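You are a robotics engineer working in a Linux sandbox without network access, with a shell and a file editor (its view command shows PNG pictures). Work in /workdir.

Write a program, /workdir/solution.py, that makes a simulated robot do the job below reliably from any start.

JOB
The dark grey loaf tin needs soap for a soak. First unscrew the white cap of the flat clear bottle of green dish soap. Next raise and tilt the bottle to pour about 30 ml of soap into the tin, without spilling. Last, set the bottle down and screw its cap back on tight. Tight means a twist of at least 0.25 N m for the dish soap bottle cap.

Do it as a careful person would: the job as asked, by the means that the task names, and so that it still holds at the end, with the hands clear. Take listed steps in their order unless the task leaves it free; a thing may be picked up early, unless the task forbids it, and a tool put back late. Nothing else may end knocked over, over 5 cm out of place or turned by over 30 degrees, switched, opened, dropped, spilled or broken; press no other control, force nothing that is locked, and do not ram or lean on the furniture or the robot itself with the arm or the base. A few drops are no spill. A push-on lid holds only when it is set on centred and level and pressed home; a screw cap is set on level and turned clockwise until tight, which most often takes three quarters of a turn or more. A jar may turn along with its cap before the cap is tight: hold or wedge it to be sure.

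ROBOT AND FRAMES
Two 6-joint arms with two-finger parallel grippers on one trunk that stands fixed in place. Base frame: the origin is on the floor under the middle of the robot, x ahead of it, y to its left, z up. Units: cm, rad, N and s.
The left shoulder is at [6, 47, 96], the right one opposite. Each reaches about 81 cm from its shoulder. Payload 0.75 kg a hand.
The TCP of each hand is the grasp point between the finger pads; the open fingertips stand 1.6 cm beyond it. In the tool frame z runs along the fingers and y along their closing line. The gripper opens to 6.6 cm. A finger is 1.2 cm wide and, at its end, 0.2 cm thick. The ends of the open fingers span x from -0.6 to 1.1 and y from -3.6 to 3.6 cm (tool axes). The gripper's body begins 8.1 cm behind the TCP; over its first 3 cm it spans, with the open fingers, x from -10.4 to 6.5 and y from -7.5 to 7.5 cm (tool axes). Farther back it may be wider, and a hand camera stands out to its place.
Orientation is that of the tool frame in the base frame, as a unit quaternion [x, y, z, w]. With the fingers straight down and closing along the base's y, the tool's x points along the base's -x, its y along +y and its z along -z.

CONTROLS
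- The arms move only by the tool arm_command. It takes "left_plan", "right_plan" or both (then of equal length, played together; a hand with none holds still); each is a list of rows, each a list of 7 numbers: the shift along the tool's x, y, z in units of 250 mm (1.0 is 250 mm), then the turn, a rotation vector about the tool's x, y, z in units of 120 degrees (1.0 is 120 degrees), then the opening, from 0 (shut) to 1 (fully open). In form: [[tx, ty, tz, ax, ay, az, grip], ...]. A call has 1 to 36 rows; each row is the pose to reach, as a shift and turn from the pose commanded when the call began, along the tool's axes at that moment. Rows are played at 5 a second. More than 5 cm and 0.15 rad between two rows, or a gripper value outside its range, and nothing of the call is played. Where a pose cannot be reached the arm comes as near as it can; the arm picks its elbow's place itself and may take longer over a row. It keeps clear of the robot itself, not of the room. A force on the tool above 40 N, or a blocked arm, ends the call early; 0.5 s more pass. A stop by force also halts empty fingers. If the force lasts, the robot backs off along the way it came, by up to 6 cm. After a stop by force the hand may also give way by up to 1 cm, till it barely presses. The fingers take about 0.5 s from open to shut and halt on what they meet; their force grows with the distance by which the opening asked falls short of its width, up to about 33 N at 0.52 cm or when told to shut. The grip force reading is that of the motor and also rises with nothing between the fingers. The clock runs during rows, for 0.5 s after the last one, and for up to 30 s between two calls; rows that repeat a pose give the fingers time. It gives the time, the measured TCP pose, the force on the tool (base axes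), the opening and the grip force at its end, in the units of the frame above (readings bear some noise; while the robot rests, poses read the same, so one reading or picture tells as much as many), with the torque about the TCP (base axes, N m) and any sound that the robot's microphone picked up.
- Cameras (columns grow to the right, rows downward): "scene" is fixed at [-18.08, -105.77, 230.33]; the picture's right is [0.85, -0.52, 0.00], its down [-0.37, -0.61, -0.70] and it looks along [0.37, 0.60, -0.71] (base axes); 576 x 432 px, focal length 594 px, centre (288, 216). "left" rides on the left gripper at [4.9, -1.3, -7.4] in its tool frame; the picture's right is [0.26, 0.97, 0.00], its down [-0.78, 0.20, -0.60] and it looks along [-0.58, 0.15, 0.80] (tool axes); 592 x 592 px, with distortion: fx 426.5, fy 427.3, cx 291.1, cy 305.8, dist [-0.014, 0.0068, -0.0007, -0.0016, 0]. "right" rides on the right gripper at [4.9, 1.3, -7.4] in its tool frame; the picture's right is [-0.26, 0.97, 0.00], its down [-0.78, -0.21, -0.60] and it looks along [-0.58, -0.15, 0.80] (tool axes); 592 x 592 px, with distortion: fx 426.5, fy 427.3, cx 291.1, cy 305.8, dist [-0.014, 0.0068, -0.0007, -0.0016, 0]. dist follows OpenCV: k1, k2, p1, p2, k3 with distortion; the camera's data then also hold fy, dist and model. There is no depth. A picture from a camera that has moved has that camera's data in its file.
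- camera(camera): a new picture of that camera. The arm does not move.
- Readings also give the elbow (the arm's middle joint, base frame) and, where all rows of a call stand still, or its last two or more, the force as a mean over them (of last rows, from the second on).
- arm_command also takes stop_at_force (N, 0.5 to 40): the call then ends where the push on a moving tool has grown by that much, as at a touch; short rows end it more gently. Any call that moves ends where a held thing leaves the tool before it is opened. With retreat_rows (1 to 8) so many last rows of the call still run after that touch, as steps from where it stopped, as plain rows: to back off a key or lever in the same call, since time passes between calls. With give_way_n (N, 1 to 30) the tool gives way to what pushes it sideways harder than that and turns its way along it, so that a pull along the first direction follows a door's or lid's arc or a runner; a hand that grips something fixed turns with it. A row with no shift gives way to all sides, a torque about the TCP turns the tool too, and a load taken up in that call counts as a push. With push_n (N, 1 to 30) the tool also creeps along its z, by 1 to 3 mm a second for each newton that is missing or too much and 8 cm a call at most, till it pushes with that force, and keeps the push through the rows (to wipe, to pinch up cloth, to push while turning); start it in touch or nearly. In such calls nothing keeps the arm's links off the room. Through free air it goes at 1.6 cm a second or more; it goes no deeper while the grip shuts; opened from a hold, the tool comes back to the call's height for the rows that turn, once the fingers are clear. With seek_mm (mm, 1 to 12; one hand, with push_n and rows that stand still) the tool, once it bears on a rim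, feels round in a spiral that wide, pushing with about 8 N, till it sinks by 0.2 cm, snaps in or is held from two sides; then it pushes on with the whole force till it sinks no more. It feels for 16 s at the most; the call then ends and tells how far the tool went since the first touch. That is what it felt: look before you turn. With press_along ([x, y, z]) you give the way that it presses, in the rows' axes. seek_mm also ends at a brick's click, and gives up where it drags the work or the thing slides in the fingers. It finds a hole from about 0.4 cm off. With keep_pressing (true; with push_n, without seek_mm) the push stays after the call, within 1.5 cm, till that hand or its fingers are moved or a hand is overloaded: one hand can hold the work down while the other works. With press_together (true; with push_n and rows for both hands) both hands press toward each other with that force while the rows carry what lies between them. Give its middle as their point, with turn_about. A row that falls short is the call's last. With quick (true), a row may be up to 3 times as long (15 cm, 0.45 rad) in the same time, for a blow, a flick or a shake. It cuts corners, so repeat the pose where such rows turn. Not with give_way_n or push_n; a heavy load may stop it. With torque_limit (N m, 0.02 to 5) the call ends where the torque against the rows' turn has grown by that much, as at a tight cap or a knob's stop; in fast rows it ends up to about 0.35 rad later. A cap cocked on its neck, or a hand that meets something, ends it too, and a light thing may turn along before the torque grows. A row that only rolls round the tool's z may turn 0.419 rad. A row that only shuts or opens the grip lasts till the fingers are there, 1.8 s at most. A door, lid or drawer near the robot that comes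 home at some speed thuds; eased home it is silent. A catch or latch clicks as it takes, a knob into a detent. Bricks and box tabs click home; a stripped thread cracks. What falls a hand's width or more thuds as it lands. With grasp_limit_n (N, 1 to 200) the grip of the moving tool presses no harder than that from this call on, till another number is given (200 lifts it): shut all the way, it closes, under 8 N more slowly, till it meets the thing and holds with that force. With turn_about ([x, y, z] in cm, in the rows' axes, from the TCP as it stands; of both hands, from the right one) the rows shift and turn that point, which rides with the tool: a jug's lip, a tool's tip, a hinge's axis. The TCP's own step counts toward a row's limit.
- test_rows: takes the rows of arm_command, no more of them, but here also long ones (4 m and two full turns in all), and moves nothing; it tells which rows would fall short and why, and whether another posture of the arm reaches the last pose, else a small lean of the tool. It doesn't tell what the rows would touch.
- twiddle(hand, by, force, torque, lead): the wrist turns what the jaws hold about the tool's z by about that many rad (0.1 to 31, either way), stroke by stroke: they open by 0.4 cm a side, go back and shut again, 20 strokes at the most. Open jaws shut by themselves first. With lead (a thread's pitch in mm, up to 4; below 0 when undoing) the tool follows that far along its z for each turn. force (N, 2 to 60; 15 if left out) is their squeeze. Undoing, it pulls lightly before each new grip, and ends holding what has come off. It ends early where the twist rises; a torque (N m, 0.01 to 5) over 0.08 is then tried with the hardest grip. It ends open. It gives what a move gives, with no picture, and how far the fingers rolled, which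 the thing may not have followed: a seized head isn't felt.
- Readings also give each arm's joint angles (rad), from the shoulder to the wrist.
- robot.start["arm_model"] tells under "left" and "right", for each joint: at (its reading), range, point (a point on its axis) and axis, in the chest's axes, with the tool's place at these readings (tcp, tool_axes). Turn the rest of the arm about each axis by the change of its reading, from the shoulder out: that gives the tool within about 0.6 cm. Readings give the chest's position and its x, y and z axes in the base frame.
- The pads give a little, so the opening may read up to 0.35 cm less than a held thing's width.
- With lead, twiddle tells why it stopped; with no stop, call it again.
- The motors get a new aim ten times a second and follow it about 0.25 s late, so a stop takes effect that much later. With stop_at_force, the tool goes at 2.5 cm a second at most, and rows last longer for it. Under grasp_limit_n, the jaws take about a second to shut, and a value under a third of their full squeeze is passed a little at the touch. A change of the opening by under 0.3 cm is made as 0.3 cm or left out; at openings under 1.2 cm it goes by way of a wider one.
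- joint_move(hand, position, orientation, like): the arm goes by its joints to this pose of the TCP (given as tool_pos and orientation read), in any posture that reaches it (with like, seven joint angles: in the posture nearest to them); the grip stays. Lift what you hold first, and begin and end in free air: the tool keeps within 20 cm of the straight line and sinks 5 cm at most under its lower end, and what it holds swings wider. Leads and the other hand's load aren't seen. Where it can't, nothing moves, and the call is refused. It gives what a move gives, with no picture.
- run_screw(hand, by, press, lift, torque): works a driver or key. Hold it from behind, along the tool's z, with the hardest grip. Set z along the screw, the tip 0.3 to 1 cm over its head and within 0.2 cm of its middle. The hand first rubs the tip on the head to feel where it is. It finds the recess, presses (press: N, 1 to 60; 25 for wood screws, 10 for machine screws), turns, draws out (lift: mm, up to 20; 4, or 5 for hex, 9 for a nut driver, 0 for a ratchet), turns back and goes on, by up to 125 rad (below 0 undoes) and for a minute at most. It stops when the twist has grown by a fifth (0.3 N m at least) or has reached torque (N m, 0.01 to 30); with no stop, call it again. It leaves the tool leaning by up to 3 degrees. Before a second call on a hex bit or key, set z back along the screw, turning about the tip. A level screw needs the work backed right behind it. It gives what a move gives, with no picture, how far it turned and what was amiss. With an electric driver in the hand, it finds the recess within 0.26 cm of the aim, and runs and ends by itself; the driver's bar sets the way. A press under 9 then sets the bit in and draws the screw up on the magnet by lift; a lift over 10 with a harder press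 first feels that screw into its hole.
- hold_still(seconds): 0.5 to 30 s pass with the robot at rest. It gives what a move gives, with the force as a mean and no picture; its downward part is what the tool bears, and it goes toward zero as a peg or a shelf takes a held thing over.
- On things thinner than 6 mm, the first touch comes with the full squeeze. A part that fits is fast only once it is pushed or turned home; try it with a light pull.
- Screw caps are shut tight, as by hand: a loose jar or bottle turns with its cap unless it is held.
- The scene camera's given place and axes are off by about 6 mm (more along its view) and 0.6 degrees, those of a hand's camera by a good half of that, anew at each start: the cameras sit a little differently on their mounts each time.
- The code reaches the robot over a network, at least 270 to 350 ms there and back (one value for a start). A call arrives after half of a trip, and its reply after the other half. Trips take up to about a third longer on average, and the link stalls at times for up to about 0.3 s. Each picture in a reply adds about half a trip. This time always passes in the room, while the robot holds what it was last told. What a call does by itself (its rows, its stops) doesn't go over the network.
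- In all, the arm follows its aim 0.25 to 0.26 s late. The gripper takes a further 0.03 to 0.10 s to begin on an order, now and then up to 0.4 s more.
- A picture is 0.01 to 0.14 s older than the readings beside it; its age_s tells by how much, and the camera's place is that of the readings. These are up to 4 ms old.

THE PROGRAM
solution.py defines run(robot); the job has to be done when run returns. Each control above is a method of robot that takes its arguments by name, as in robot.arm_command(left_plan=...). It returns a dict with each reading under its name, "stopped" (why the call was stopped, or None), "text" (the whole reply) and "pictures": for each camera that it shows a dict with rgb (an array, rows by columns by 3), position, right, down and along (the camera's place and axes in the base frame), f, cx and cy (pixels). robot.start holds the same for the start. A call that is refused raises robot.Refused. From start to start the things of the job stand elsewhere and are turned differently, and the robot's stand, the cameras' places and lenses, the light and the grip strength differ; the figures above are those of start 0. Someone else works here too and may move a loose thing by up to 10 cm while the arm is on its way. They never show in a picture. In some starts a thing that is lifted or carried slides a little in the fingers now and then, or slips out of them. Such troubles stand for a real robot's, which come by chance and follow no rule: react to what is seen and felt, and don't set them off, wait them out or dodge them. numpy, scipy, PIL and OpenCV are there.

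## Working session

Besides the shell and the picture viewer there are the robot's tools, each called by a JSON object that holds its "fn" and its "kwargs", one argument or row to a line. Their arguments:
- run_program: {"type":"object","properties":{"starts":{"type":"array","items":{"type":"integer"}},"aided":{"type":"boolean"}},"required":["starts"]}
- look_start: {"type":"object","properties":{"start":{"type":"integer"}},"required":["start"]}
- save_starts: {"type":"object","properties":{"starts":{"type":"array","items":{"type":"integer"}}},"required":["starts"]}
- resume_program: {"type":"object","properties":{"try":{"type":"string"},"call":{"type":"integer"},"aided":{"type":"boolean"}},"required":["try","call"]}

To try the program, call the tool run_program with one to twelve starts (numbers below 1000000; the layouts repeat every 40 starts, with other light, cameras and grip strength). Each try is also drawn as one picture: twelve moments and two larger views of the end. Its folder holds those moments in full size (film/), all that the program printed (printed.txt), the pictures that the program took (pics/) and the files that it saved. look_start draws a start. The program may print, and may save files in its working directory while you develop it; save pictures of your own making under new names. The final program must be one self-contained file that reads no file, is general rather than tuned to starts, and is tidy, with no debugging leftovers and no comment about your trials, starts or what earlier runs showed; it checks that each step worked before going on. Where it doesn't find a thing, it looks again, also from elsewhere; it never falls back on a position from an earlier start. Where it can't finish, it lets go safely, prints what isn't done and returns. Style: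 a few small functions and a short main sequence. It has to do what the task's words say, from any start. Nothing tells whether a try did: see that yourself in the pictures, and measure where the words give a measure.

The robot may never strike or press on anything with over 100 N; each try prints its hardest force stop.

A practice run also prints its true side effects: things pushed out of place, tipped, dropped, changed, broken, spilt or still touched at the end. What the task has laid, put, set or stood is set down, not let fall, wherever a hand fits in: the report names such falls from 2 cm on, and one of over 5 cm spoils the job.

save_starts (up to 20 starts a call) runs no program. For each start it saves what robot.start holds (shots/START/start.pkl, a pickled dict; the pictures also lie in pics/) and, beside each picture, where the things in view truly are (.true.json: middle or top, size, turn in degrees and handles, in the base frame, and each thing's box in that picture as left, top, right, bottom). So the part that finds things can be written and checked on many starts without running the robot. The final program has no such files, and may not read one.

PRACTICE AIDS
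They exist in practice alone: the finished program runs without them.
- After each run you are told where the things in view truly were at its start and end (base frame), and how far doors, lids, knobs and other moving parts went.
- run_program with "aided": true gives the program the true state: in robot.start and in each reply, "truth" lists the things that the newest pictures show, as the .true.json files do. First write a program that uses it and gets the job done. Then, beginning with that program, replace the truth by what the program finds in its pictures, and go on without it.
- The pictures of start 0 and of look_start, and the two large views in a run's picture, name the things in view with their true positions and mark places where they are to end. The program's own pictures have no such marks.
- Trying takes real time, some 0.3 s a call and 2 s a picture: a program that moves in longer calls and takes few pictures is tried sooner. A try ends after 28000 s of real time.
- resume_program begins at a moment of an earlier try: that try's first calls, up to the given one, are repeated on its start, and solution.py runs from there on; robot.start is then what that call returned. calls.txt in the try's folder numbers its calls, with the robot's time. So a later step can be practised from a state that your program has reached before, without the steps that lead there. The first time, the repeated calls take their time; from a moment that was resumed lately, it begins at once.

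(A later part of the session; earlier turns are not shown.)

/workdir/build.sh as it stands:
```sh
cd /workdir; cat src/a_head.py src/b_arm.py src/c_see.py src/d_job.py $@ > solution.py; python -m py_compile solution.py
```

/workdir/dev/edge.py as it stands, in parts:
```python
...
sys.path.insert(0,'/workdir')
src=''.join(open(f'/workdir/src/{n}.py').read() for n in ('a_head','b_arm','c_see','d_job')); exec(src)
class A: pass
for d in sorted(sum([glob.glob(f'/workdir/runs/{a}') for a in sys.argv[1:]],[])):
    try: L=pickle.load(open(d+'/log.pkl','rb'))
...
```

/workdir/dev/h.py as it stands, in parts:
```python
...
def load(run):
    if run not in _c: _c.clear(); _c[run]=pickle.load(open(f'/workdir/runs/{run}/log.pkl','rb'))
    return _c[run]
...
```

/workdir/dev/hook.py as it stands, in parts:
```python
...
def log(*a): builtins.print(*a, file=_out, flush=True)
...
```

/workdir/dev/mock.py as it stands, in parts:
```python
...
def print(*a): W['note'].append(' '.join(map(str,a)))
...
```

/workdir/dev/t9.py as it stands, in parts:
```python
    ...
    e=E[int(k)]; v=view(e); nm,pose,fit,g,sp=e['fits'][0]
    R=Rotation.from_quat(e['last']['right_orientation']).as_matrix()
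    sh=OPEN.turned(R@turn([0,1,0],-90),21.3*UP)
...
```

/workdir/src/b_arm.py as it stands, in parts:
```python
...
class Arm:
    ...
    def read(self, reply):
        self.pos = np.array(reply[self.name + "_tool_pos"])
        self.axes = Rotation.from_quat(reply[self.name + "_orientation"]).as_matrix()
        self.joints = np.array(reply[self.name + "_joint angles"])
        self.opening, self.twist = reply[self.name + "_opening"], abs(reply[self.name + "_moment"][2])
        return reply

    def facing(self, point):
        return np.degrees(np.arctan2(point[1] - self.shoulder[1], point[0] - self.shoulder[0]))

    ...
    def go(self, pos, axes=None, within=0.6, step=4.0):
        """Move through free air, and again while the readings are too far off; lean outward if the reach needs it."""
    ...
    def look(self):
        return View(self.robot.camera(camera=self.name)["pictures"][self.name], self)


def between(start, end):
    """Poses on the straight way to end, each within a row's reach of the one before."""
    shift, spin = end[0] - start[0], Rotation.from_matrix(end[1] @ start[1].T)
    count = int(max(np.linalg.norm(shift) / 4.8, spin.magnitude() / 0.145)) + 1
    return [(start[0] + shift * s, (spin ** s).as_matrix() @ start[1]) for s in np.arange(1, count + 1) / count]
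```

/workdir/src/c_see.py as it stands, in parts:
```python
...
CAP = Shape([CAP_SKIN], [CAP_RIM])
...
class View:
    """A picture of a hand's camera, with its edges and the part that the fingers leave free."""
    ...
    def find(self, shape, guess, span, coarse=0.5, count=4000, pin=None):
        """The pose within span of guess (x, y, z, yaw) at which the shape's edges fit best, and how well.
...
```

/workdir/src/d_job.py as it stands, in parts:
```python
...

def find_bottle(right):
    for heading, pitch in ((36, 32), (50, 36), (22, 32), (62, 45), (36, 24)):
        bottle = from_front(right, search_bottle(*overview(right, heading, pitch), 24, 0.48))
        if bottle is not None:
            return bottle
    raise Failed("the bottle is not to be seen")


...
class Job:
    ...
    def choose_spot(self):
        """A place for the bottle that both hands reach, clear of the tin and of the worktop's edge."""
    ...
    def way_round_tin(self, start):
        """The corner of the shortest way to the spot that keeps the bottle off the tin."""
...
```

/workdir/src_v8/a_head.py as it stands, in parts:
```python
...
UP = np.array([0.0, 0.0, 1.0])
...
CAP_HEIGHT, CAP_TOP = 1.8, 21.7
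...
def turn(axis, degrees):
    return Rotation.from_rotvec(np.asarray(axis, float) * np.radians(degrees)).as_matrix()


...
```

{"fn": "run_program", "kwargs": {
  "starts": [131,132,133,134,135,136,137,138,139,140,141,142],
  "aided": true
}}

```text
start 131: the program ran to its end; ended at 441 s after 193 calls; force stops 0; side effects: none; picture: runs/056_start131/film.png
truly, at the start (base frame, cm): dish soap bottle middle [57.8, -19.7, 100.7], turned 66.0 degrees; loaf tin middle [57.0, 19.5, 93.5], turned 166.0 degrees; dish soap bottle cap middle [57.8, -19.7, 110.8], turned 67.0 degrees; dish brush middle [32.0, 75.0, 92.0], turned -90.0 degrees; porridge bowl middle [60.5, 38.5, 93.4], turned -90.0 degrees; used fork middle [60.0, 51.0, 91.1], turned -6.0 degrees; mug of coffee middle [59.0, 66.5, 94.7], turned -120.0 degrees; greasy spoon middle [60.0, 56.0, 90.9], turned 3.0 degrees
truly, at the end (base frame, cm): dish soap bottle middle [31.5, 21.2, 100.7], turned 70.0 degrees; loaf tin middle [57.0, 19.5, 93.5], turned 166.0 degrees; dish soap bottle cap middle [31.5, 21.2, 110.8], turned 123.0 degrees; porridge bowl middle [60.5, 38.5, 93.4], turned -90.0 degrees
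truly, parts that move: tap spout turns from 0 (shut) to -70 (open) degrees: 0 at the start, 0 to 0 on the way, 0 at the end; tap lever turns from 0 (shut) to 26 (open) degrees: 0 at the start, 0 to 0 on the way, 0 at the end; tap temperature collar turns from 0 (shut) to 88 (open) degrees: -0 at the start, -0 to -0 on the way, -0 at the end; top drawer slides from 0 (shut) to 420 (open) mm: 0 at the start, 0 to 0 on the way, 0 at the end; kettle lid turns from 0 (shut) to 82 (open) degrees: -0 at the start, -0 to -0 on the way, -0 at the end; spray bottle trigger turns from 0 (shut) to 20 (open) degrees: -0 at the start, -0 to -0 on the way, -0 at the end; kettle switch turns from 0 (shut) to 14 (open) degrees: 0 at the start, 0 to 0 on the way, 0 at the end
About 27 ml of 30 ml are in the tin; the cap is tight.

start 132: the program ran to its end; ended at 457 s after 205 calls; force stops 0; side effects: none; picture: runs/056_start132/film.png
truly, at the start (base frame, cm): dish soap bottle middle [55.4, -12.0, 100.7], turned -22.0 degrees; loaf tin middle [52.7, 21.6, 93.5], turned 174.0 degrees; dish brush middle [32.0, 75.0, 92.0], turned -90.0 degrees; porridge bowl middle [60.5, 38.5, 93.4], turned -90.0 degrees; used fork middle [60.0, 51.0, 91.1], turned -6.0 degrees; mug of coffee middle [59.0, 66.5, 94.7], turned -120.0 degrees; greasy spoon middle [60.0, 56.0, 90.9], turned 3.0 degrees; dish soap bottle cap middle [55.4, -12.0, 110.8], turned -22.0 degrees
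truly, at the end (base frame, cm): dish soap bottle middle [29.9, 18.8, 100.7], turned 70.0 degrees; loaf tin middle [52.7, 21.6, 93.5], turned 174.0 degrees; dish soap bottle cap middle [29.9, 18.8, 110.8], turned 121.0 degrees
truly, parts that move: tap lever turns from 0 (shut) to 26 (open) degrees: 0 at the start, 0 to 0 on the way, 0 at the end; tap spout turns from 0 (shut) to -70 (open) degrees: 0 at the start, 0 to 0 on the way, 0 at the end; tap temperature collar turns from 0 (shut) to 88 (open) degrees: -0 at the start, -0 to -0 on the way, -0 at the end; top drawer slides from 0 (shut) to 420 (open) mm: 0 at the start, 0 to 0 on the way, 0 at the end; kettle switch turns from 0 (shut) to 14 (open) degrees: 0 at the start, 0 to 0 on the way, 0 at the end
About 28 ml of 30 ml are in the tin; the cap is tight.

start 133: the program ran to its end; ended at 526 s after 216 calls; force stops 0; side effects: none; picture: runs/056_start133/film.png
truly, at the start (base frame, cm): dish soap bottle middle [66.8, -20.9, 100.7], turned 102.0 degrees; loaf tin middle [59.4, 13.3, 93.5], turned 173.0 degrees; dish brush middle [32.0, 70.0, 92.0], turned -90.0 degrees; mug of coffee middle [59.0, 61.5, 94.7], turned -120.0 degrees; porridge bowl middle [60.5, 33.5, 93.4], turned -90.0 degrees; dish soap bottle cap middle [66.8, -20.9, 110.8], turned 102.0 degrees; used fork middle [60.0, 46.0, 91.1], turned -6.0 degrees; greasy spoon middle [60.0, 51.0, 90.9], turned 3.0 degrees
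truly, at the end (base frame, cm): dish soap bottle middle [30.8, 19.2, 100.7], turned 70.0 degrees; loaf tin middle [59.4, 13.3, 93.5], turned 173.0 degrees; dish soap bottle cap middle [30.8, 19.2, 110.8], turned 107.0 degrees; dish brush middle [32.0, 70.0, 92.0], turned -90.0 degrees; top drawer middle [47.5, 8.4, 77.4], slid to 0.0 (shut 0.0, open 42.0)
truly, parts that move: tap spout turns from 0 (shut) to -70 (open) degrees: 0 at the start, 0 to 0 on the way, 0 at the end; tap lever turns from 0 (shut) to 26 (open) degrees: 0 at the start, 0 to 0 on the way, 0 at the end; spray bottle trigger turns from 0 (shut) to 20 (open) degrees: -0 at the start, -0 to -0 on the way, -0 at the end; top drawer slides from 0 (shut) to 420 (open) mm: 0 at the start, 0 to 0 on the way, 0 at the end; kettle lid turns from 0 (shut) to 82 (open) degrees: -0 at the start, -0 to -0 on the way, -0 at the end; kettle switch turns from 0 (shut) to 14 (open) degrees: 0 at the start, 0 to 0 on the way, 0 at the end
About 30 ml of 30 ml are in the tin; the cap is tight.

start 134: the program ran to its end; ended at 498 s after 214 calls; force stops 0; side effects: none; picture: runs/056_start134/film.png
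truly, at the start (base frame, cm): dish soap bottle middle [53.7, -13.3, 100.7], turned -65.0 degrees; loaf tin middle [51.3, 12.3, 93.5], turned -77.0 degrees; dish brush middle [32.0, 75.0, 92.0], turned -90.0 degrees; porridge bowl middle [60.5, 38.5, 93.4], turned -90.0 degrees; used fork middle [60.0, 51.0, 91.1], turned -6.0 degrees; dish soap bottle cap middle [53.7, -13.3, 110.8], turned -65.0 degrees; mug of coffee middle [59.0, 66.5, 94.7], turned -120.0 degrees; greasy spoon middle [60.0, 56.0, 90.9], turned 3.0 degrees
truly, at the end (base frame, cm): dish soap bottle middle [35.3, 19.5, 100.7], turned -113.0 degrees; loaf tin middle [51.3, 12.3, 93.5], turned -77.0 degrees; dish soap bottle cap middle [35.3, 19.5, 110.8], turned -46.0 degrees; top drawer middle [47.5, 13.4, 77.4], slid to 0.0 (shut 0.0, open 42.0); dish brush middle [32.0, 75.0, 92.0], turned -90.0 degrees; used mug middle [71.0, 1.5, 94.7], turned -140.0 degrees; porridge bowl middle [60.5, 38.5, 93.4], turned -90.0 degrees
truly, parts that move: tap lever turns from 0 (shut) to 26 (open) degrees: 0 at the start, 0 to 0 on the way, 0 at the end; tap temperature collar turns from 0 (shut) to 88 (open) degrees: -0 at the start, -0 to -0 on the way, -0 at the end; top drawer slides from 0 (shut) to 420 (open) mm: 0 at the start, 0 to 0 on the way, 0 at the end; second drawer slides from 0 (shut) to 420 (open) mm: 0 at the start, 0 to 0 on the way, 0 at the end; kettle switch turns from 0 (shut) to 14 (open) degrees: 0 at the start, 0 to 0 on the way, 0 at the end; spray bottle trigger turns from 0 (shut) to 20 (open) degrees: -0 at the start, -0 to -0 on the way, -0 at the end
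About 29 ml of 30 ml are in the tin; the cap is tight.

start 135: the program ran to its end; ended at 358 s after 78 calls; force stops 0; side effects: dish soap tipped; picture: runs/056_start135/film.png
truly, at the start (base frame, cm): dish soap bottle middle [60.2, -24.0, 100.7], turned 162.0 degrees; loaf tin middle [53.3, 14.9, 93.5], turned -177.0 degrees; dish brush middle [32.0, 70.0, 92.0], turned -90.0 degrees; dish soap bottle cap middle [60.2, -24.0, 110.8], turned 162.0 degrees; mug of coffee middle [59.0, 61.5, 94.7], turned -120.0 degrees; porridge bowl middle [60.5, 33.5, 93.4], turned -90.0 degrees; used fork middle [60.0, 46.0, 91.1], turned -6.0 degrees; greasy spoon middle [60.0, 51.0, 90.9], turned 3.0 degrees
truly, at the end (base frame, cm): dish soap bottle middle [33.1, -2.1, 92.2], turned 172.0 degrees; loaf tin middle [53.3, 14.9, 93.5], turned -177.0 degrees; mug of coffee middle [59.0, 61.5, 94.7], turned -120.0 degrees
truly, parts that move: tap spout turns from 0 (shut) to -70 (open) degrees: 0 at the start, 0 to 0 on the way, 0 at the end; tap lever turns from 0 (shut) to 26 (open) degrees: 0 at the start, 0 to 0 on the way, 0 at the end; tap temperature collar turns from 0 (shut) to 88 (open) degrees: -0 at the start, -0 to -0 on the way, -0 at the end; top drawer slides from 0 (shut) to 420 (open) mm: 0 at the start, 0 to 0 on the way, 0 at the end
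Beginning again: the left hand doesn't see the bottle
The job is not finished: the bottle is not to be seen
About 0 ml of 30 ml are in the tin; the cap is tight.

start 136: the program ran to its end; ended at 519 s after 231 calls; force stops 0; side effects: none; picture: runs/056_start136/film.png
truly, at the start (base frame, cm): dish soap bottle middle [69.1, -11.8, 100.7], turned -27.0 degrees; loaf tin middle [62.3, 14.7, 93.5], turned 73.0 degrees; dish brush middle [42.0, 80.0, 92.0], turned -90.0 degrees
truly, at the end (base frame, cm): dish soap bottle middle [40.2, 18.2, 100.7], turned 61.0 degrees; loaf tin middle [62.3, 14.7, 93.5], turned 73.0 degrees; dish soap bottle cap middle [40.2, 18.2, 110.8], turned 27.0 degrees; top drawer middle [57.5, 18.4, 77.4], slid to 0.0 (shut 0.0, open 42.0); dish brush middle [42.0, 80.0, 92.0], turned -90.0 degrees
truly, parts that move: tap spout turns from 0 (shut) to -70 (open) degrees: 0 at the start, 0 to 0 on the way, 0 at the end; tap lever turns from 0 (shut) to 26 (open) degrees: 0 at the start, 0 to 0 on the way, 0 at the end; tap temperature collar turns from 0 (shut) to 88 (open) degrees: -0 at the start, -0 to -0 on the way, -0 at the end; top drawer slides from 0 (shut) to 420 (open) mm: 0 at the start, 0 to 0 on the way, 0 at the end; spray bottle trigger turns from 0 (shut) to 20 (open) degrees: -0 at the start, -0 to -0 on the way, -0 at the end
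About 32 ml of 30 ml are in the tin; the cap is tight.

start 137: the program ran to its end; ended at 539 s after 227 calls; force stops 0; side effects: none; picture: runs/056_start137/film.png
truly, at the start (base frame, cm): dish soap bottle middle [55.1, -4.9, 100.7], turned -15.0 degrees; loaf tin middle [67.1, 22.0, 93.5], turned -3.0 degrees; dish brush middle [42.0, 80.0, 92.0], turned -90.0 degrees
truly, at the end (base frame, cm): dish soap bottle middle [37.7, 23.0, 100.7], turned 66.0 degrees; loaf tin middle [66.6, 21.5, 93.5], turned 1.0 degrees; dish soap bottle cap middle [37.7, 23.0, 110.8], turned 116.0 degrees; top drawer middle [57.5, 18.4, 77.4], slid to 0.0 (shut 0.0, open 42.0)
truly, parts that move: top drawer slides from 0 (shut) to 420 (open) mm: 0 at the start, 0 to 0 on the way, 0 at the end; second drawer slides from 0 (shut) to 420 (open) mm: 0 at the start, 0 to 0 on the way, 0 at the end; kettle switch turns from 0 (shut) to 14 (open) degrees: 0 at the start, 0 to 0 on the way, 0 at the end; spray bottle trigger turns from 0 (shut) to 20 (open) degrees: -0 at the start, -0 to -0 on the way, -0 at the end
About 29 ml of 30 ml are in the tin; the cap is tight.

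start 138: the program ran to its end; ended at 502 s after 217 calls; force stops 0; side effects: none; picture: runs/056_start138/film.png
truly, at the start (base frame, cm): dish soap bottle middle [55.1, -20.2, 100.7], turned 110.0 degrees; loaf tin middle [52.1, 14.4, 93.5], turned 15.0 degrees; dish brush middle [32.0, 70.0, 92.0], turned -90.0 degrees; dish soap bottle cap middle [55.1, -20.2, 110.8], turned 110.0 degrees; mug of coffee middle [59.0, 61.5, 94.7], turned -120.0 degrees; porridge bowl middle [60.5, 33.5, 93.4], turned -90.0 degrees; used fork middle [60.0, 46.0, 91.1], turned -6.0 degrees; greasy spoon middle [60.0, 51.0, 90.9], turned 3.0 degrees
truly, at the end (base frame, cm): dish soap bottle middle [31.8, 20.8, 100.7], turned 71.0 degrees; loaf tin middle [52.1, 14.4, 93.5], turned 15.0 degrees; dish soap bottle cap middle [31.8, 20.8, 110.8], turned 119.0 degrees; top drawer middle [47.5, 8.4, 77.4], slid to 0.0 (shut 0.0, open 42.0); dish brush middle [32.0, 70.0, 92.0], turned -90.0 degrees
truly, parts that move: tap lever turns from 0 (shut) to 26 (open) degrees: 0 at the start, 0 to 0 on the way, 0 at the end; tap spout turns from 0 (shut) to -70 (open) degrees: 0 at the start, 0 to 0 on the way, 0 at the end; tap temperature collar turns from 0 (shut) to 88 (open) degrees: -0 at the start, -0 to -0 on the way, -0 at the end; top drawer slides from 0 (shut) to 420 (open) mm: 0 at the start, 0 to 0 on the way, 0 at the end; spray bottle trigger turns from 0 (shut) to 20 (open) degrees: -0 at the start, -0 to -0 on the way, -0 at the end
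About 31 ml of 30 ml are in the tin; the cap is tight.

start 139: the program ran to its end; ended at 487 s after 212 calls; force stops 0; side effects: none; picture: runs/056_start139/film.png
truly, at the start (base frame, cm): dish soap bottle middle [67.4, -11.6, 100.7], turned -53.0 degrees; loaf tin middle [56.1, 20.5, 93.5], turned -170.0 degrees; dish brush middle [37.0, 75.0, 92.0], turned -90.0 degrees; porridge bowl middle [65.5, 38.5, 93.4], turned -90.0 degrees
truly, at the end (base frame, cm): dish soap bottle middle [37.1, 21.1, 100.7], turned 64.0 degrees; loaf tin middle [56.7, 18.5, 93.5], turned -164.0 degrees; dish soap bottle cap middle [37.1, 21.1, 110.8], turned 110.0 degrees; top drawer middle [52.5, 13.4, 77.4], slid to 0.0 (shut 0.0, open 42.0); dish brush middle [37.0, 75.0, 92.0], turned -90.0 degrees
truly, parts that move: top drawer slides from 0 (shut) to 420 (open) mm: 0 at the start, 0 to 0 on the way, 0 at the end; second drawer slides from 0 (shut) to 420 (open) mm: 0 at the start, 0 to 0 on the way, 0 at the end; kettle switch turns from 0 (shut) to 14 (open) degrees: 0 at the start, 0 to 0 on the way, 0 at the end; tap spout turns from 0 (shut) to -70 (open) degrees: 0 at the start, 0 to 0 on the way, 0 at the end; tap lever turns from 0 (shut) to 26 (open) degrees: 0 at the start, 0 to 0 on the way, 0 at the end; tap temperature collar turns from 0 (shut) to 88 (open) degrees: -0 at the start, -0 to -0 on the way, -0 at the end; spray bottle trigger turns from 0 (shut) to 20 (open) degrees: -0 at the start, -0 to -0 on the way, -0 at the end
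About 28 ml of 30 ml are in the tin; the cap is tight.

start 140: the program ran to its end; ended at 488 s after 215 calls; force stops 0; side effects: none; picture: runs/056_start140/film.png
truly, at the start (base frame, cm): dish soap bottle middle [59.6, -16.5, 100.7], turned 158.0 degrees; loaf tin middle [55.0, 22.2, 93.5], turned -177.0 degrees; dish brush middle [32.0, 75.0, 92.0], turned -90.0 degrees; porridge bowl middle [60.5, 38.5, 93.4], turned -90.0 degrees; used fork middle [60.0, 51.0, 91.1], turned -6.0 degrees; mug of coffee middle [59.0, 66.5, 94.7], turned -120.0 degrees; greasy spoon middle [60.0, 56.0, 90.9], turned 3.0 degrees; dish soap bottle cap middle [59.6, -16.5, 110.8], turned 158.0 degrees
truly, at the end (base frame, cm): dish soap bottle middle [31.8, 19.7, 100.7], turned -112.0 degrees; loaf tin middle [55.0, 22.2, 93.5], turned -177.0 degrees; dish soap bottle cap middle [31.8, 19.7, 110.8], turned -50.0 degrees; top drawer middle [47.5, 13.4, 77.4], slid to 0.0 (shut 0.0, open 42.0); dish brush middle [32.0, 75.0, 92.0], turned -90.0 degrees; porridge bowl middle [60.5, 38.5, 93.4], turned -90.0 degrees
truly, parts that move: tap spout turns from 0 (shut) to -70 (open) degrees: 0 at the start, 0 to 0 on the way, 0 at the end; tap lever turns from 0 (shut) to 26 (open) degrees: 0 at the start, 0 to 0 on the way, 0 at the end; tap temperature collar turns from 0 (shut) to 88 (open) degrees: -0 at the start, -0 to -0 on the way, -0 at the end; top drawer slides from 0 (shut) to 420 (open) mm: 0 at the start, 0 to 0 on the way, 0 at the end; kettle switch turns from 0 (shut) to 14 (open) degrees: 0 at the start, 0 to 0 on the way, 0 at the end; spray bottle trigger turns from 0 (shut) to 20 (open) degrees: -0 at the start, -0 to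 -0 on the way, -0 at the end; second drawer slides from 0 (shut) to 420 (open) mm: 0 at the start, 0 to 0 on the way, 0 at the end
About 28 ml of 30 ml are in the tin; the cap is tight.

start 141: the program ran to its end; ended at 472 s after 212 calls; force stops 0; side effects: none; picture: runs/056_start141/film.png
truly, at the start (base frame, cm): dish soap bottle middle [57.3, -4.9, 100.7], turned 105.0 degrees; loaf tin middle [53.0, 24.3, 93.5], turned 86.0 degrees; porridge bowl middle [60.5, 48.5, 93.4], turned -90.0 degrees; dish brush middle [32.0, 85.0, 92.0], turned -90.0 degrees; used fork middle [60.0, 61.0, 91.1], turned -6.0 degrees
truly, at the end (base frame, cm): dish soap bottle middle [32.0, 20.3, 100.7], turned 70.0 degrees; loaf tin middle [53.0, 24.3, 93.5], turned 86.0 degrees; dish soap bottle cap middle [32.0, 20.3, 110.8], turned 124.0 degrees; top drawer middle [47.5, 23.4, 77.4], slid to 0.0 (shut 0.0, open 42.0); porridge bowl middle [60.5, 48.5, 93.4], turned -90.0 degrees; dish brush middle [32.0, 85.0, 92.0], turned -90.0 degrees
truly, parts that move: tap spout turns from 0 (shut) to -70 (open) degrees: 0 at the start, 0 to 0 on the way, 0 at the end; tap lever turns from 0 (shut) to 26 (open) degrees: 0 at the start, 0 to 0 on the way, 0 at the end; tap temperature collar turns from 0 (shut) to 88 (open) degrees: -0 at the start, -0 to -0 on the way, -0 at the end; top drawer slides from 0 (shut) to 420 (open) mm: 0 at the start, 0 to 0 on the way, 0 at the end; spray bottle trigger turns from 0 (shut) to 20 (open) degrees: -0 at the start, -0 to -0 on the way, -0 at the end; second drawer slides from 0 (shut) to 420 (open) mm: 0 at the start, 0 to 0 on the way, 0 at the end
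About 28 ml of 30 ml are in the tin; the cap is tight.

start 142: the program ran to its end; ended at 455 s after 193 calls; force stops 0; side effects: none; picture: runs/056_start142/film.png
truly, at the start (base frame, cm): dish soap bottle middle [56.8, -7.8, 100.7], turned -51.0 degrees; loaf tin middle [52.7, 16.1, 93.5], turned -83.0 degrees; porridge bowl middle [60.5, 48.5, 93.4], turned -90.0 degrees; dish brush middle [32.0, 85.0, 92.0], turned -90.0 degrees; used fork middle [60.0, 61.0, 91.1], turned -6.0 degrees
truly, at the end (base frame, cm): dish soap bottle middle [29.4, 18.9, 100.7], turned 67.0 degrees; loaf tin middle [52.7, 16.1, 93.5], turned -83.0 degrees; dish soap bottle cap middle [29.4, 18.9, 110.8], turned 121.0 degrees; top drawer middle [47.5, 23.4, 77.4], slid to 0.0 (shut 0.0, open 42.0); porridge bowl middle [60.5, 48.5, 93.4], turned -90.0 degrees
truly, parts that move: tap spout turns from 0 (shut) to -70 (open) degrees: 0 at the start, 0 to 0 on the way, 0 at the end; tap lever turns from 0 (shut) to 26 (open) degrees: 0 at the start, 0 to 0 on the way, 0 at the end; tap temperature collar turns from 0 (shut) to 88 (open) degrees: -0 at the start, -0 to -0 on the way, -0 at the end; top drawer slides from 0 (shut) to 420 (open) mm: 0 at the start, 0 to 0 on the way, 0 at the end; spray bottle trigger turns from 0 (shut) to 20 (open) degrees: -0 at the start, -0 to -0 on the way, -0 at the end
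About 28 ml of 30 ml are in the tin; the cap is tight.
```

```bash
cd /workdir; python dev/sum.py 056 | cut -c1-300; sed -n '/fingers<fetch/,$p' runs/056_start135/out.txt | head -34 | cut -c1-235
```

```text
131 441s T.82 B.49 C.78 O.45 stir1 str2 Mz.48,.49 B[31.5,21.2,100.7] y70 t0 C[110.8] y123 t0 | dry7 2,9,9,15,16,20,24,27 at[-4.4 -1.6] off[-1.4 -1.5] shown1.0
132 456s T.79 B.51 C.81 O.50 stir1 str2 Mz.33,.52 B[29.9,18.8,100.7] y70 t0 C[110.8] y121 t0 | dry7 2,6,11,16,20,24,27,28 at[-4.1 -0.1] off[1.0 -0.] shown1.0
133 526s T.84 B.43 C.82 O.43 stir2 str2 Mz.55,.57 B[30.8,19.2,100.7] y70 t0 C[110.8] y107 t0 | 4 NONE@PIC1; 4 NONE@PIC2; dry7 1,3,7,12,15,18,21,26,27,30 at[-0.5 -0.4] off[-0.0 0.7] shown1.0
134 498s T.68 B.48 C.73 O.47 stir1 str2 Mz.6,.55 B[35.3,19.5,100.7] y-113 t0 C[110.8] y-46 t0 | dry9 8,11,16,20,23,25,28 at[0.6 -0.1] off[-0.5 0.2] shown0.9
135 358s T.81 B.17 stir0 str1 Mz B[33.1,-2.1,92.2] y172 t90 C[92.1] y172 t90 | 4 NONE@PIC1; 4 NONE@PIC2; 4@PIC7; 4@PIC8; 4 NONE@PIC10; "Beginning again: the left hand doesn't see the bottle"; 4 NONE@PIC11; 4 NONE@PIC12; 4 NONE@PIC13; 4 NONE@PIC14; 4 NONE@PIC15; "The job is not finished: the bottle i
136 518s T.72 B.42 C.78 O.50 stir1 str3 Mz.34,.57 B[40.2,18.2,100.7] y61 t0 C[110.8] y27 t0 | 4@PIC14; dry10 2,6,12,12,20,20,24,27,26,32 at[-2.7 -1.6] off[-1.5 -0.7] shown0.6
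137 539s T.78 B.51 C.79 O.43 stir1 str2 Mz.56,.54 B[37.7,23.0,100.7] y66 t0 C[110.8] y116 t0 | drag_tin dragged=[-5.23 -4.96 0.]; dry8 2,10,14,20,23,23,26,29 at[-4.9 -0.3] off[-0.1 -0.5] shown1.0; drag_tin dragged=[-0.55 -0.45 0.]
138 502s T.70 B.48 C.77 O.44 stir1 str2 Mz.44,.53 B[31.8,20.8,100.7] y71 t0 C[110.8] y119 t0 | dry9 1,4,9,13,17,20,23,26,27,31 at[-0.1 -0.8] off[-0.8 0.3] shown0.8
139 486s T.71 B.49 C.66 O.48 stir1 str2 Mz.6,.49 B[37.1,21.1,100.7] y64 t0 C[110.8] y110 t0 | drag_tin dragged=[-1.35 -1.75 0.]; dry8 2,8,12,16,22,22,28 at[-1.1 -0.7] off[-0.4 -1.2] shown0.9
140 488s T.75 B.47 C.76 O.48 stir2 str2 Mz.5,.54 B[31.8,19.7,100.7] y-112 t0 C[110.8] y-50 t0 | dry8 1,5,11,11,15,18,21,24,28 at[-6.0 -0.3] off[1.6 1.4] shown1.0
141 472s T.68 B.51 C.69 O.47 stir1 str2 Mz.47,.56 B[32.0,20.3,100.7] y70 t0 C[110.8] y124 t0 | dry7 1,2,7,10,14,18,22,24,28 at[5.1 -0.3] off[0.9 -0.1] shown0.8
142 455s T.69 B.49 C.86 O.44 stir1 str2 Mz.52,.55 B[29.4,18.9,100.7] y67 t0 C[110.8] y121 t0 | dry7 4,9,12,17,24,28 at[-1.5 -1.6] off[2.0 0.9] shown0.9
21 96s r fingers<fetch<open_bottle [ 59.34 -22.58 110.8 ] o2.66 q[ 0.43  0.22  1.84 -0.02 -0.54 -0.03] F[-11.  -6.   0.] Mz0.04 B[60.2, -24.0, 100.7] y162 t0 C[60.2, -24.0, 110.8] y162 t0  
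   LAG r 0.68 -0.3 -0.0 -0.5 1.3 -0.2 0.8 -0.3 0.5
22 97s r rest<fetch<open_bottle [ 59.3  -22.42 110.8 ] o2.66 q[ 0.43  0.22  1.84 -0.03 -0.54 -0.02] F[-0. -1. -1.] Mz0.03 B[60.2, -23.9, 100.7] y163 t0 C[60.2, -23.8, 110.8] y163 t0  
23 99s l go<overview<find_tin<choose_spot<fetch<open_bottle [ 37.7   24.52 134.43] o6.6 q[ 0.62 -0.17  1.02 -0.01  1.38 -2.88] F[-1.  0.  2.] Mz0.03 B[60.2, -23.9, 100.7] y163 t0 C[60.2, -23.9, 110.8] y163 t0  
24 PIC6 left overview<find_tin<choose_spot<fetch<open_bottle
   FIT TIN 0.83 [54.6  15.11 90.13  4.04  2.27  2.32] err[1.3  0.21 0.13] yaw1
   NOTE choose_spot spot=[32.75 19.   90.  ] 
25 102s r go<fetch<open_bottle [ 59.37 -22.32 111.14] o2.66 q[ 0.43  0.21  1.83 -0.02 -0.49 -0.02] F[  2.  -0. -12.] Mz0.03 B[60.1, -23.8, 101.0] y163 t1 C[60.3, -23.7, 111.1] y163 t1  
26 103s r go<fetch<open_bottle [ 59.24 -22.33 111.92] o2.66 q[ 0.43  0.2   1.83 -0.01 -0.5  -0.03] F[ 4.  1. -9.] Mz0.04 B[60.1, -23.7, 101.8] y163 t0 C[60.1, -23.7, 111.9] y163 t0  
27 106s r go<glide<fetch<open_bottle [ 52.83 -15.88 112.21] o2.74 q[ 0.58  0.13  1.93 -0.04 -0.54 -0.01] F[15.  8. -3.] Mz0.01 B[54.6, -17.6, 100.9] y168 t4 C[53.9, -17.3, 110.9] y168 t4  
28 108s r go<glide<fetch<open_bottle [ 46.39  -9.52 112.22] o2.74 q[ 0.74  0.09  1.97 -0.02 -0.54 -0.03] F[12. 10. -1.] Mz-0.01 B[48.3, -11.1, 100.9] y177 t5 C[47.6, -10.8, 110.9] y177 t5  
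29 110s r go<glide<fetch<open_bottle [ 40.14  -3.01 112.22] o2.74 q[ 0.91  0.11  1.95  0.01 -0.53 -0.06] F[ -8. -10.  -2.] Mz-0.05 B[42.2, -4.4, 100.9] y-174 t5 C[41.4, -4.1, 110.9] y-174 t5  
30 112s r go<glide<fetch<open_bottle [ 34.13   3.18 112.24] o2.71 q[ 1.06  0.17  1.87  0.   -0.53 -0.07] F[ -4. -11.   2.] Mz-0.03 B[36.6, 2.0, 100.9] y-166 t6 C[35.5, 2.2, 111.0] y-166 t6  
31 114s r go<glide<fetch<open_bottle [ 30.62   6.48 112.25] o2.71 q[ 1.14  0.2   1.81 -0.01 -0.5  -0.07] F[ -3. -12.   3.] Mz-0.02 B[33.2, 5.3, 100.9] y-161 t7 C[32.1, 5.6, 110.9] y-161 t6  
32 116s r go<glide<fetch<open_bottle [ 32.04  14.82 111.74] o2.71 q[ 1.17  0.46  1.43 -0.   -0.36 -0.1 ] F[ -4. -17.   2.] Mz0.1 B[33.7, 11.3, 100.8] y-157 t15 C[33.5, 13.9, 110.6] y-157 t15  
33 118s r go<glide<fetch<open_bottle [ 32.57  19.15 111.53] o2.74 q[ 1.19  0.61  1.18  0.   -0.26 -0.09] F[ -6. -19.   1.] Mz0.06 B[33.7, 14.9, 100.8] y-156 t19 C[33.9, 18.2, 110.3] y-155 t19  
34 120s r lower<fetch<open_bottle [ 32.59  19.08 111.52] o2.71 q[ 1.19  0.61  1.19 -0.01 -0.29 -0.08] F[ 3.  7. 12.] Mz0.04 B[33.8, 14.9, 100.8] y-155 t19 C[34.0, 18.1, 110.4] y-155 t19  
35 121s r lower<fetch<open_bottle [ 32.59  19.06 111.52] o2.71 q[ 1.19  0.61  1.19 -0.01 -0.3  -0.07] F[-0.  2. 12.] Mz-0.01 B[33.8, 14.9, 100.8] y-155 t19 C[34.0, 18.1, 110.4] y-155 t18  
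36 129s l go<park<let_go<fetch<open_bottle [ 29.92  44.43 121.95] o6.6 q[ 0.09 -0.36  1.39  0.02  1.94 -0.5 ] F[11. -2. 10.] Mz-0.03 B[33.8, 14.9, 100.8] y-155 t19 C[34.1, 18.1, 110.4] y-155 t19  
37 132s l go<park<let_go<fetch<open_bottle [ 26.47  46.93 120.38] o6.6 q[-0.01 -0.4   1.47  0.02  2.06 -0.01] F[11. -1. 11.] Mz-0.08 B[33.8, 14.8, 100.8] y-155 t19 C[34.1, 18.1, 110.4] y-155 t19  
   LAG r 0.88 -0.4 -0.0 -0.8 1.2 -0.1 0.4 -0.1 0.3
38 133s r rest<withdraw<let_go<fetch<open_bottle [ 32.38  19.18 111.49] o2.71 q[ 1.19  0.61  1.19 -0.03 -0.3  -0.07] F[-1. -3. -1.] Mz-0.05 B[33.7, 14.9, 100.8] y-155 t19 C[33.8, 18.2, 110.3] y-155 t19  
39 134s r fingers<withdraw<let_go<fetch<open_bottle [ 32.43  19.16 111.48] o6.6 q[ 1.19  0.61  1.19  0.   -0.3  -0.1 ] F[4. 4. 1.] Mz0.01 B[32.3, 14.6, 100.7] y-157 t18 C[31.4, 17.6, 110.3] y-157 t18  
40 136s r go<withdraw<let_go<fetch<open_bottle [ 29.73  12.94 110.34] o6.6 q[ 1.19  0.4   1.59  0.   -0.47 -0.11] F[ 7. 18. -1.] Mz-0.04 B[32.6, 10.3, 100.9] y-156 t7 C[31.8, 9.3, 111.0] y-156 t7  
   LAG r 0.77 -0.4 -0.0 -0.8 1.8 -0.2 0.4 -0.1 0.4
41 137s r rest<withdraw<let_go<fetch<open_bottle [ 29.62  12.98 110.32] o6.6 q[ 1.19  0.39  1.59 -0.02 -0.47 -0.11] F[ 1.  1. -2.] Mz-0.04 B[32.6, 10.4, 100.9] y-156 t6 C[31.9, 9.6, 111.0] y-156 t6  
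42 139s r fingers<withdraw<let_go<fetch<open_bottle [ 29.59  12.99 110.34] o6.6 q[ 1.19  0.39  1.59 -0.02 -0.47 -0.11] F[ 0. -2. -2.] Mz-0.02 B[32.7, 10.5, 100.9] y-156 t6 C[32.0, 9.8, 111.0] y-156 t6  
43 141s r go<withdraw<let_go<fetch<open_bottle [ 26.44   5.52 110.24] o6.6 q[ 1.2   0.16  1.95 -0.01 -0.59 -0.12] F[ 6. 14. -1.] Mz0.03 B[31.4, 7.3, 100.8] y-159 t24 C[29.6, 3.7, 110.0] y-159 t24  
44 144s l go<close_in<from_above<square_up<open_bottle [ 27.42  25.1  117.54] o6.6 q[ 0.8  -0.1   1.29 -0.01  1.96  0.  ] F[ -8.  10. -10.] Mz-0.03 B[31.4, 7.3, 100.8] y-159 t24 C[29.6, 3.6, 110.0] y-159 t24  
45 PIC7 left close_in<from_above<square_up<open_bottle
   FIT BOTTLE 0.40 [29.09 17.75 89.72 62.4   0.35  5.73] err[-0.51 14.15  0.52] yaw41 MISS
   SEARCH 4 
46 167s l go<close_in<from_above<square_up<open_bottle [ 29.23  17.71 113.88] o6.6 q[ 0.9   0.09  1.2  -0.    1.86  0.  ] F[ -9.  12. -12.] Mz0.05 B[31.4, 7.1, 100.7] y-160 t24 C[29.6, 3.5, 110.0] y-160 t24  
47 PIC8 left close_in<from_above<square_up<open_bottle
```

```bash
cd /workdir && cat > dev/t20.py <<'E'

def _run(robot):
    job = Job(robot); right = job.right; right.grip = 0
    right.aim = (right.pos, right.axes)
    cap, axes, heading = right.pos, right.axes, right.facing(right.pos)
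    job.choose_spot()
    right.look()
    right.go(cap + 1.5 * UP, axes, 0.4, step=1.5)
    right.look()
    for place in (job.way_round_tin(np.r_[cap[:2], 90]), job.spot):
        for pose in between((right.pos, right.axes), (np.r_[place[:2], cap[2] + 1.5], turn(UP, right.facing(place) - heading) @ axes)):
            right.go(*pose, within=2, step=2.5)
            right.look()
E
sh build.sh dev/hook.py dev/t20.py; sed -n 20,24p runs/056_start135/calls.txt | cut -c1-150; grep -n "fingers<fetch" runs/055_start129/out.txt runs/055_start116/out.txt runs/042_start84/out.txt runs/042_start81/out.txt | cut -c1-100
```

```text
20 94.3 s arm_command
21 96.2 s arm_command
22 97.4 s arm_command
23 98.7 s arm_command
24 99.0 s camera
runs/055_start129/out.txt:19:15 58s r fingers<fetch<open_bottle [ 51.28  -3.5  111.37] o2.76 q[ 0.77
runs/055_start116/out.txt:20:15 60s r fingers<fetch<open_bottle [ 65.83 -21.92 111.08] o2.74 q[ 0.4 
runs/042_start84/out.txt:18:14 54s r fingers<fetch<open_bottle [ 68.92 -19.76 110.7 ] o2.89 q[ 0.41 
runs/042_start84/out.txt:53:40 127s r fingers<fetch<open_bottle [ 62.46 -17.39 110.78] o2.86 q[ 0.48
runs/042_start84/out.txt:89:67 210s r fingers<fetch<open_bottle [ 51.03 -13.85 110.81] o2.86 q[ 0.63
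runs/042_start81/out.txt:21:17 61s r fingers<fetch<open_bottle [ 47.88  -7.48 110.41] o2.74 q[ 0.76 
```

{"fn": "resume_program", "kwargs": {
  "try": "056_start135",
  "call": 22,
  "aided": true
}}

```text
start 135: the program ran to its end; ended at 111 s after 11 calls; force stops 0; side effects: dish soap tipped; picture: runs/057_start135/film.png
truly, at the start (base frame, cm): dish soap bottle middle [60.2, -24.0, 100.7], turned 162.0 degrees; loaf tin middle [53.3, 14.9, 93.5], turned -177.0 degrees; dish brush middle [32.0, 70.0, 92.0], turned -90.0 degrees; dish soap bottle cap middle [60.2, -24.0, 110.8], turned 162.0 degrees; mug of coffee middle [59.0, 61.5, 94.7], turned -120.0 degrees; porridge bowl middle [60.5, 33.5, 93.4], turned -90.0 degrees; used fork middle [60.0, 46.0, 91.1], turned -6.0 degrees; greasy spoon middle [60.0, 51.0, 90.9], turned 3.0 degrees
truly, at the end (base frame, cm): dish soap bottle middle [65.9, -35.1, 92.4], turned -157.0 degrees; loaf tin middle [53.3, 14.9, 93.5], turned -177.0 degrees; used mug middle [71.0, -3.5, 94.7], turned -140.0 degrees; olive oil bottle cap middle [87.7, -15.8, 105.6], turned -93.0 degrees; china salt pot middle [82.2, -11.2, 93.7], turned -90.0 degrees; dish soap bottle cap middle [69.9, -44.4, 92.6], turned -157.0 degrees; olive oil bottle middle [87.7, -15.8, 98.1], turned -93.0 degrees; sink stopper middle [83.5, -3.5, 91.3], turned -90.0 degrees; furred glass middle [79.0, 7.0, 94.6], turned -90.0 degrees; wine vinegar bottle cap middle [94.6, -20.0, 112.2], turned -68.0 degrees; sunflower oil bottle cap middle [94.3, -13.9, 110.1], turned -80.0 degrees; wine vinegar bottle middle [94.6, -20.0, 101.4], turned -68.0 degrees; sunflower oil bottle middle [94.3, -13.9, 100.4], turned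 -80.0 degrees; tap lever middle [80.2, -47.6, 95.1], turned to 0.0 degrees (shut 0.0, open 26.0); yellow sponge middle [94.3, -27.6, 96.4]; tap spout middle [81.9, -52.8, 115.9], turned to 0.0 degrees (shut 0.0, open -70.0)
truly, parts that move: tap spout turns from 0 (shut) to -70 (open) degrees: 0 at the start, 0 to 0 on the way, 0 at the end; tap lever turns from 0 (shut) to 26 (open) degrees: 0 at the start, 0 to 0 on the way, 0 at the end; tap temperature collar turns from 0 (shut) to 88 (open) degrees: -0 at the start, -0 to -0 on the way, -0 at the end
Traceback (most recent call last):
  File "solution.py", line 1045, in run
    _run(spy)
    ~~~~^^^^^
  File "solution.py", line 1060, in _run
    right.go(*pose, within=2, step=2.5)
    ~~~~~~~~^^^^^^^^^^^^^^^^^^^^^^^^^^^
  File "solution.py", line 170, in go
    asked = self.drive(goal, step)
  File "solution.py", line 154, in drive
    raise Slipped(f"the {self.name} hand lost what it held")
<run_path>.Slipped: the right hand lost what it held
```

```bash
cd /workdir && grep -v LAG runs/057_start135/out.txt | head -16 | cut -c1-215; python - <<'E'
import pickle,numpy as np
from PIL import Image
L=pickle.load(open('/workdir/runs/057_start135/log.pkl','rb'))
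ims=[np.asarray(p['pic']['rgb'],np.uint8) for p in L if p['cam']=='right']
print(len(ims))
Image.fromarray(np.hstack(ims[:3])).resize((444*len(ims[:3]),444)).save('/tmp/v.png')
E
```

```text
1 99s l go<overview<find_tin<choose_spot [ 37.97  24.76 133.99] o6.6 q[ 0.61 -0.18  1.03 -0.    1.38 -2.88] F[ 4. -4. 11.] Mz0.08 B[60.2, -23.9, 100.7] y163 t0 C[60.2, -23.9, 110.8] y163 t0  
2 PIC0 left overview<find_tin<choose_spot
   FIT TIN 0.81 [54.35 15.   89.86  3.9   2.36  2.  ] err[ 1.05  0.1  -0.14] yaw1
   NOTE choose_spot spot=[32.5 18.5 90. ] 
3 PIC1 right 
4 102s r go [ 59.06 -22.55 113.15] o2.81 q[ 0.43  0.18  1.82 -0.03 -0.49 -0.02] F[ 1.  1. -9.] Mz-0.07 B[60.5, -24.0, 100.8] y160 t2 C[60.2, -23.9, 110.9] y160 t2  
5 104s r go [ 59.08 -22.57 113.24] o2.71 q[ 0.43  0.18  1.82 -0.03 -0.5  -0.02] F[-9. -5. -1.] Mz0.02 B[60.6, -24.0, 100.8] y160 t2 C[60.2, -23.9, 110.9] y160 t2  
6 105s r go [ 59.28 -22.48 113.15] o2.71 q[ 0.43  0.19  1.81 -0.03 -0.5  -0.02] F[-10.  -5.   3.] Mz0.04 B[60.7, -23.9, 100.8] y160 t2 C[60.4, -23.8, 110.9] y160 t2  
7 106s r go [ 59.31 -22.49 113.14] o2.71 q[ 0.43  0.19  1.81 -0.02 -0.5  -0.02] F[ 0. -1.  9.] Mz0.04 B[60.7, -23.9, 100.8] y160 t2 C[60.4, -23.8, 110.9] y160 t2  
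8 PIC2 right 
9 109s r go [ 56.22 -19.74 113.21] o2.69 q[ 0.49  0.14  1.88 -0.04 -0.52 -0.02] F[16.  6.  0.] Mz0.04 B[57.9, -21.3, 100.8] y164 t3 C[57.4, -21.0, 110.9] y164 t3  
10 PIC3 right 
11 111s r go [ 53.63 -16.72 112.74] o0.0 q[ 0.56  0.13  1.91 -0.03 -0.53 -0.02] F[-0.  1.  2.] Mz-0.01 B[65.9, -34.9, 92.8] y-157 t86 C[69.9, -44.2, 93.5] y-157 t86 stopped in row 4 (right hand): the held thing left
Traceback (most recent call last):
  File "solution.py", line 1045, in run
    _run(spy)
3
```

View /tmp/v.png

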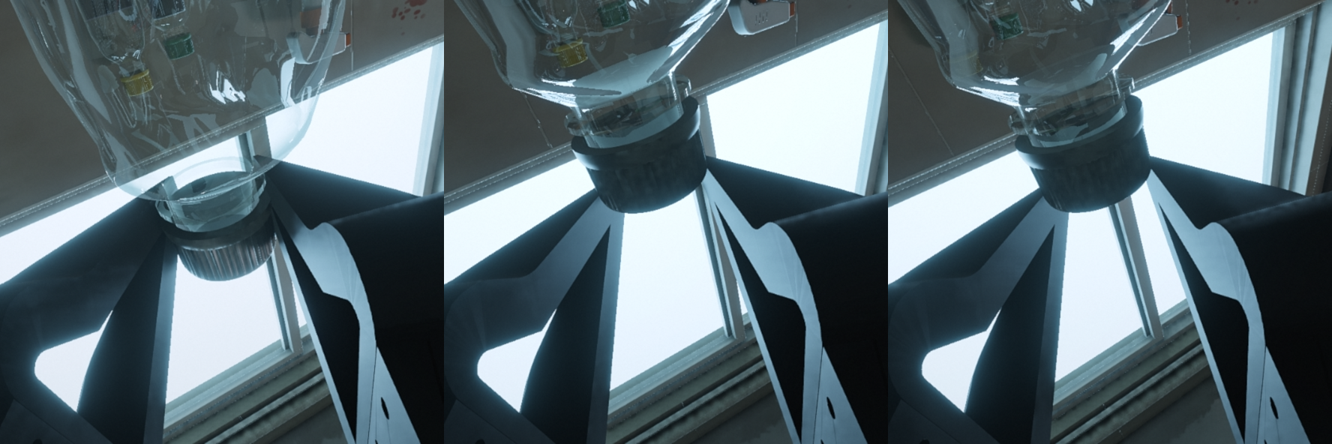

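```bash
cd /workdir && cat > dev/held.py <<'E'
import sys,glob,pickle,re,numpy as np,time
src=''.join(open(f'/workdir/src/{n}.py').read() for n in ('a_head','b_arm','c_see','d_job')); exec(src)
np.set_printoptions(precision=2,suppress=True)
class A: pass
for d in sorted(sum([glob.glob(f'/workdir/runs/{a}') for a in sys.argv[1:]],[])):
    L=pickle.load(open(d+'/log.pkl','rb'))
    for p in L:
        if p['cam']!='right' or 'find_bottle' in p['tag'] or 'close_in' in p['tag']: continue
        a=A(); r=p['last']
        if 'right_tool_pos' not in r: continue
        a.pos=np.array(r['right_tool_pos']); a.axes=Rotation.from_quat(r['right_orientation']).as_matrix(); a.opening=r['right_opening']
        view=View(p['pic'],a); t=time.time()
        cap,fit=view.find(CAP,[*(a.pos-(CAP_TOP-.3)*UP),0],[1.5,1.5,2,0],0.15)
        top=view.place(np.array([CAP_TOP*UP]),cap[None])[0,0]-a.pos
        T={t['name']:t for t in p['r']['truth']}
        print(d[-13:],p['n'],'fit %.2f'%fit,top@a.axes,'true %.2f'%(T['dish soap bottle cap']['centre'][2]+.9-a.pos[2]),'%.1fs'%(time.time()-t))
E
python dev/held.py 057_start135
```

```text
/057_start135 3 fit 0.63 [-0.52 -0.16  1.37] true 0.91 0.4s
/057_start135 8 fit 0.34 [-0.53 -0.29 -0.47] true -1.34 0.4s
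/057_start135 10 fit 0.50 [-1.65  1.75 -0.55] true -1.41 0.4s
```

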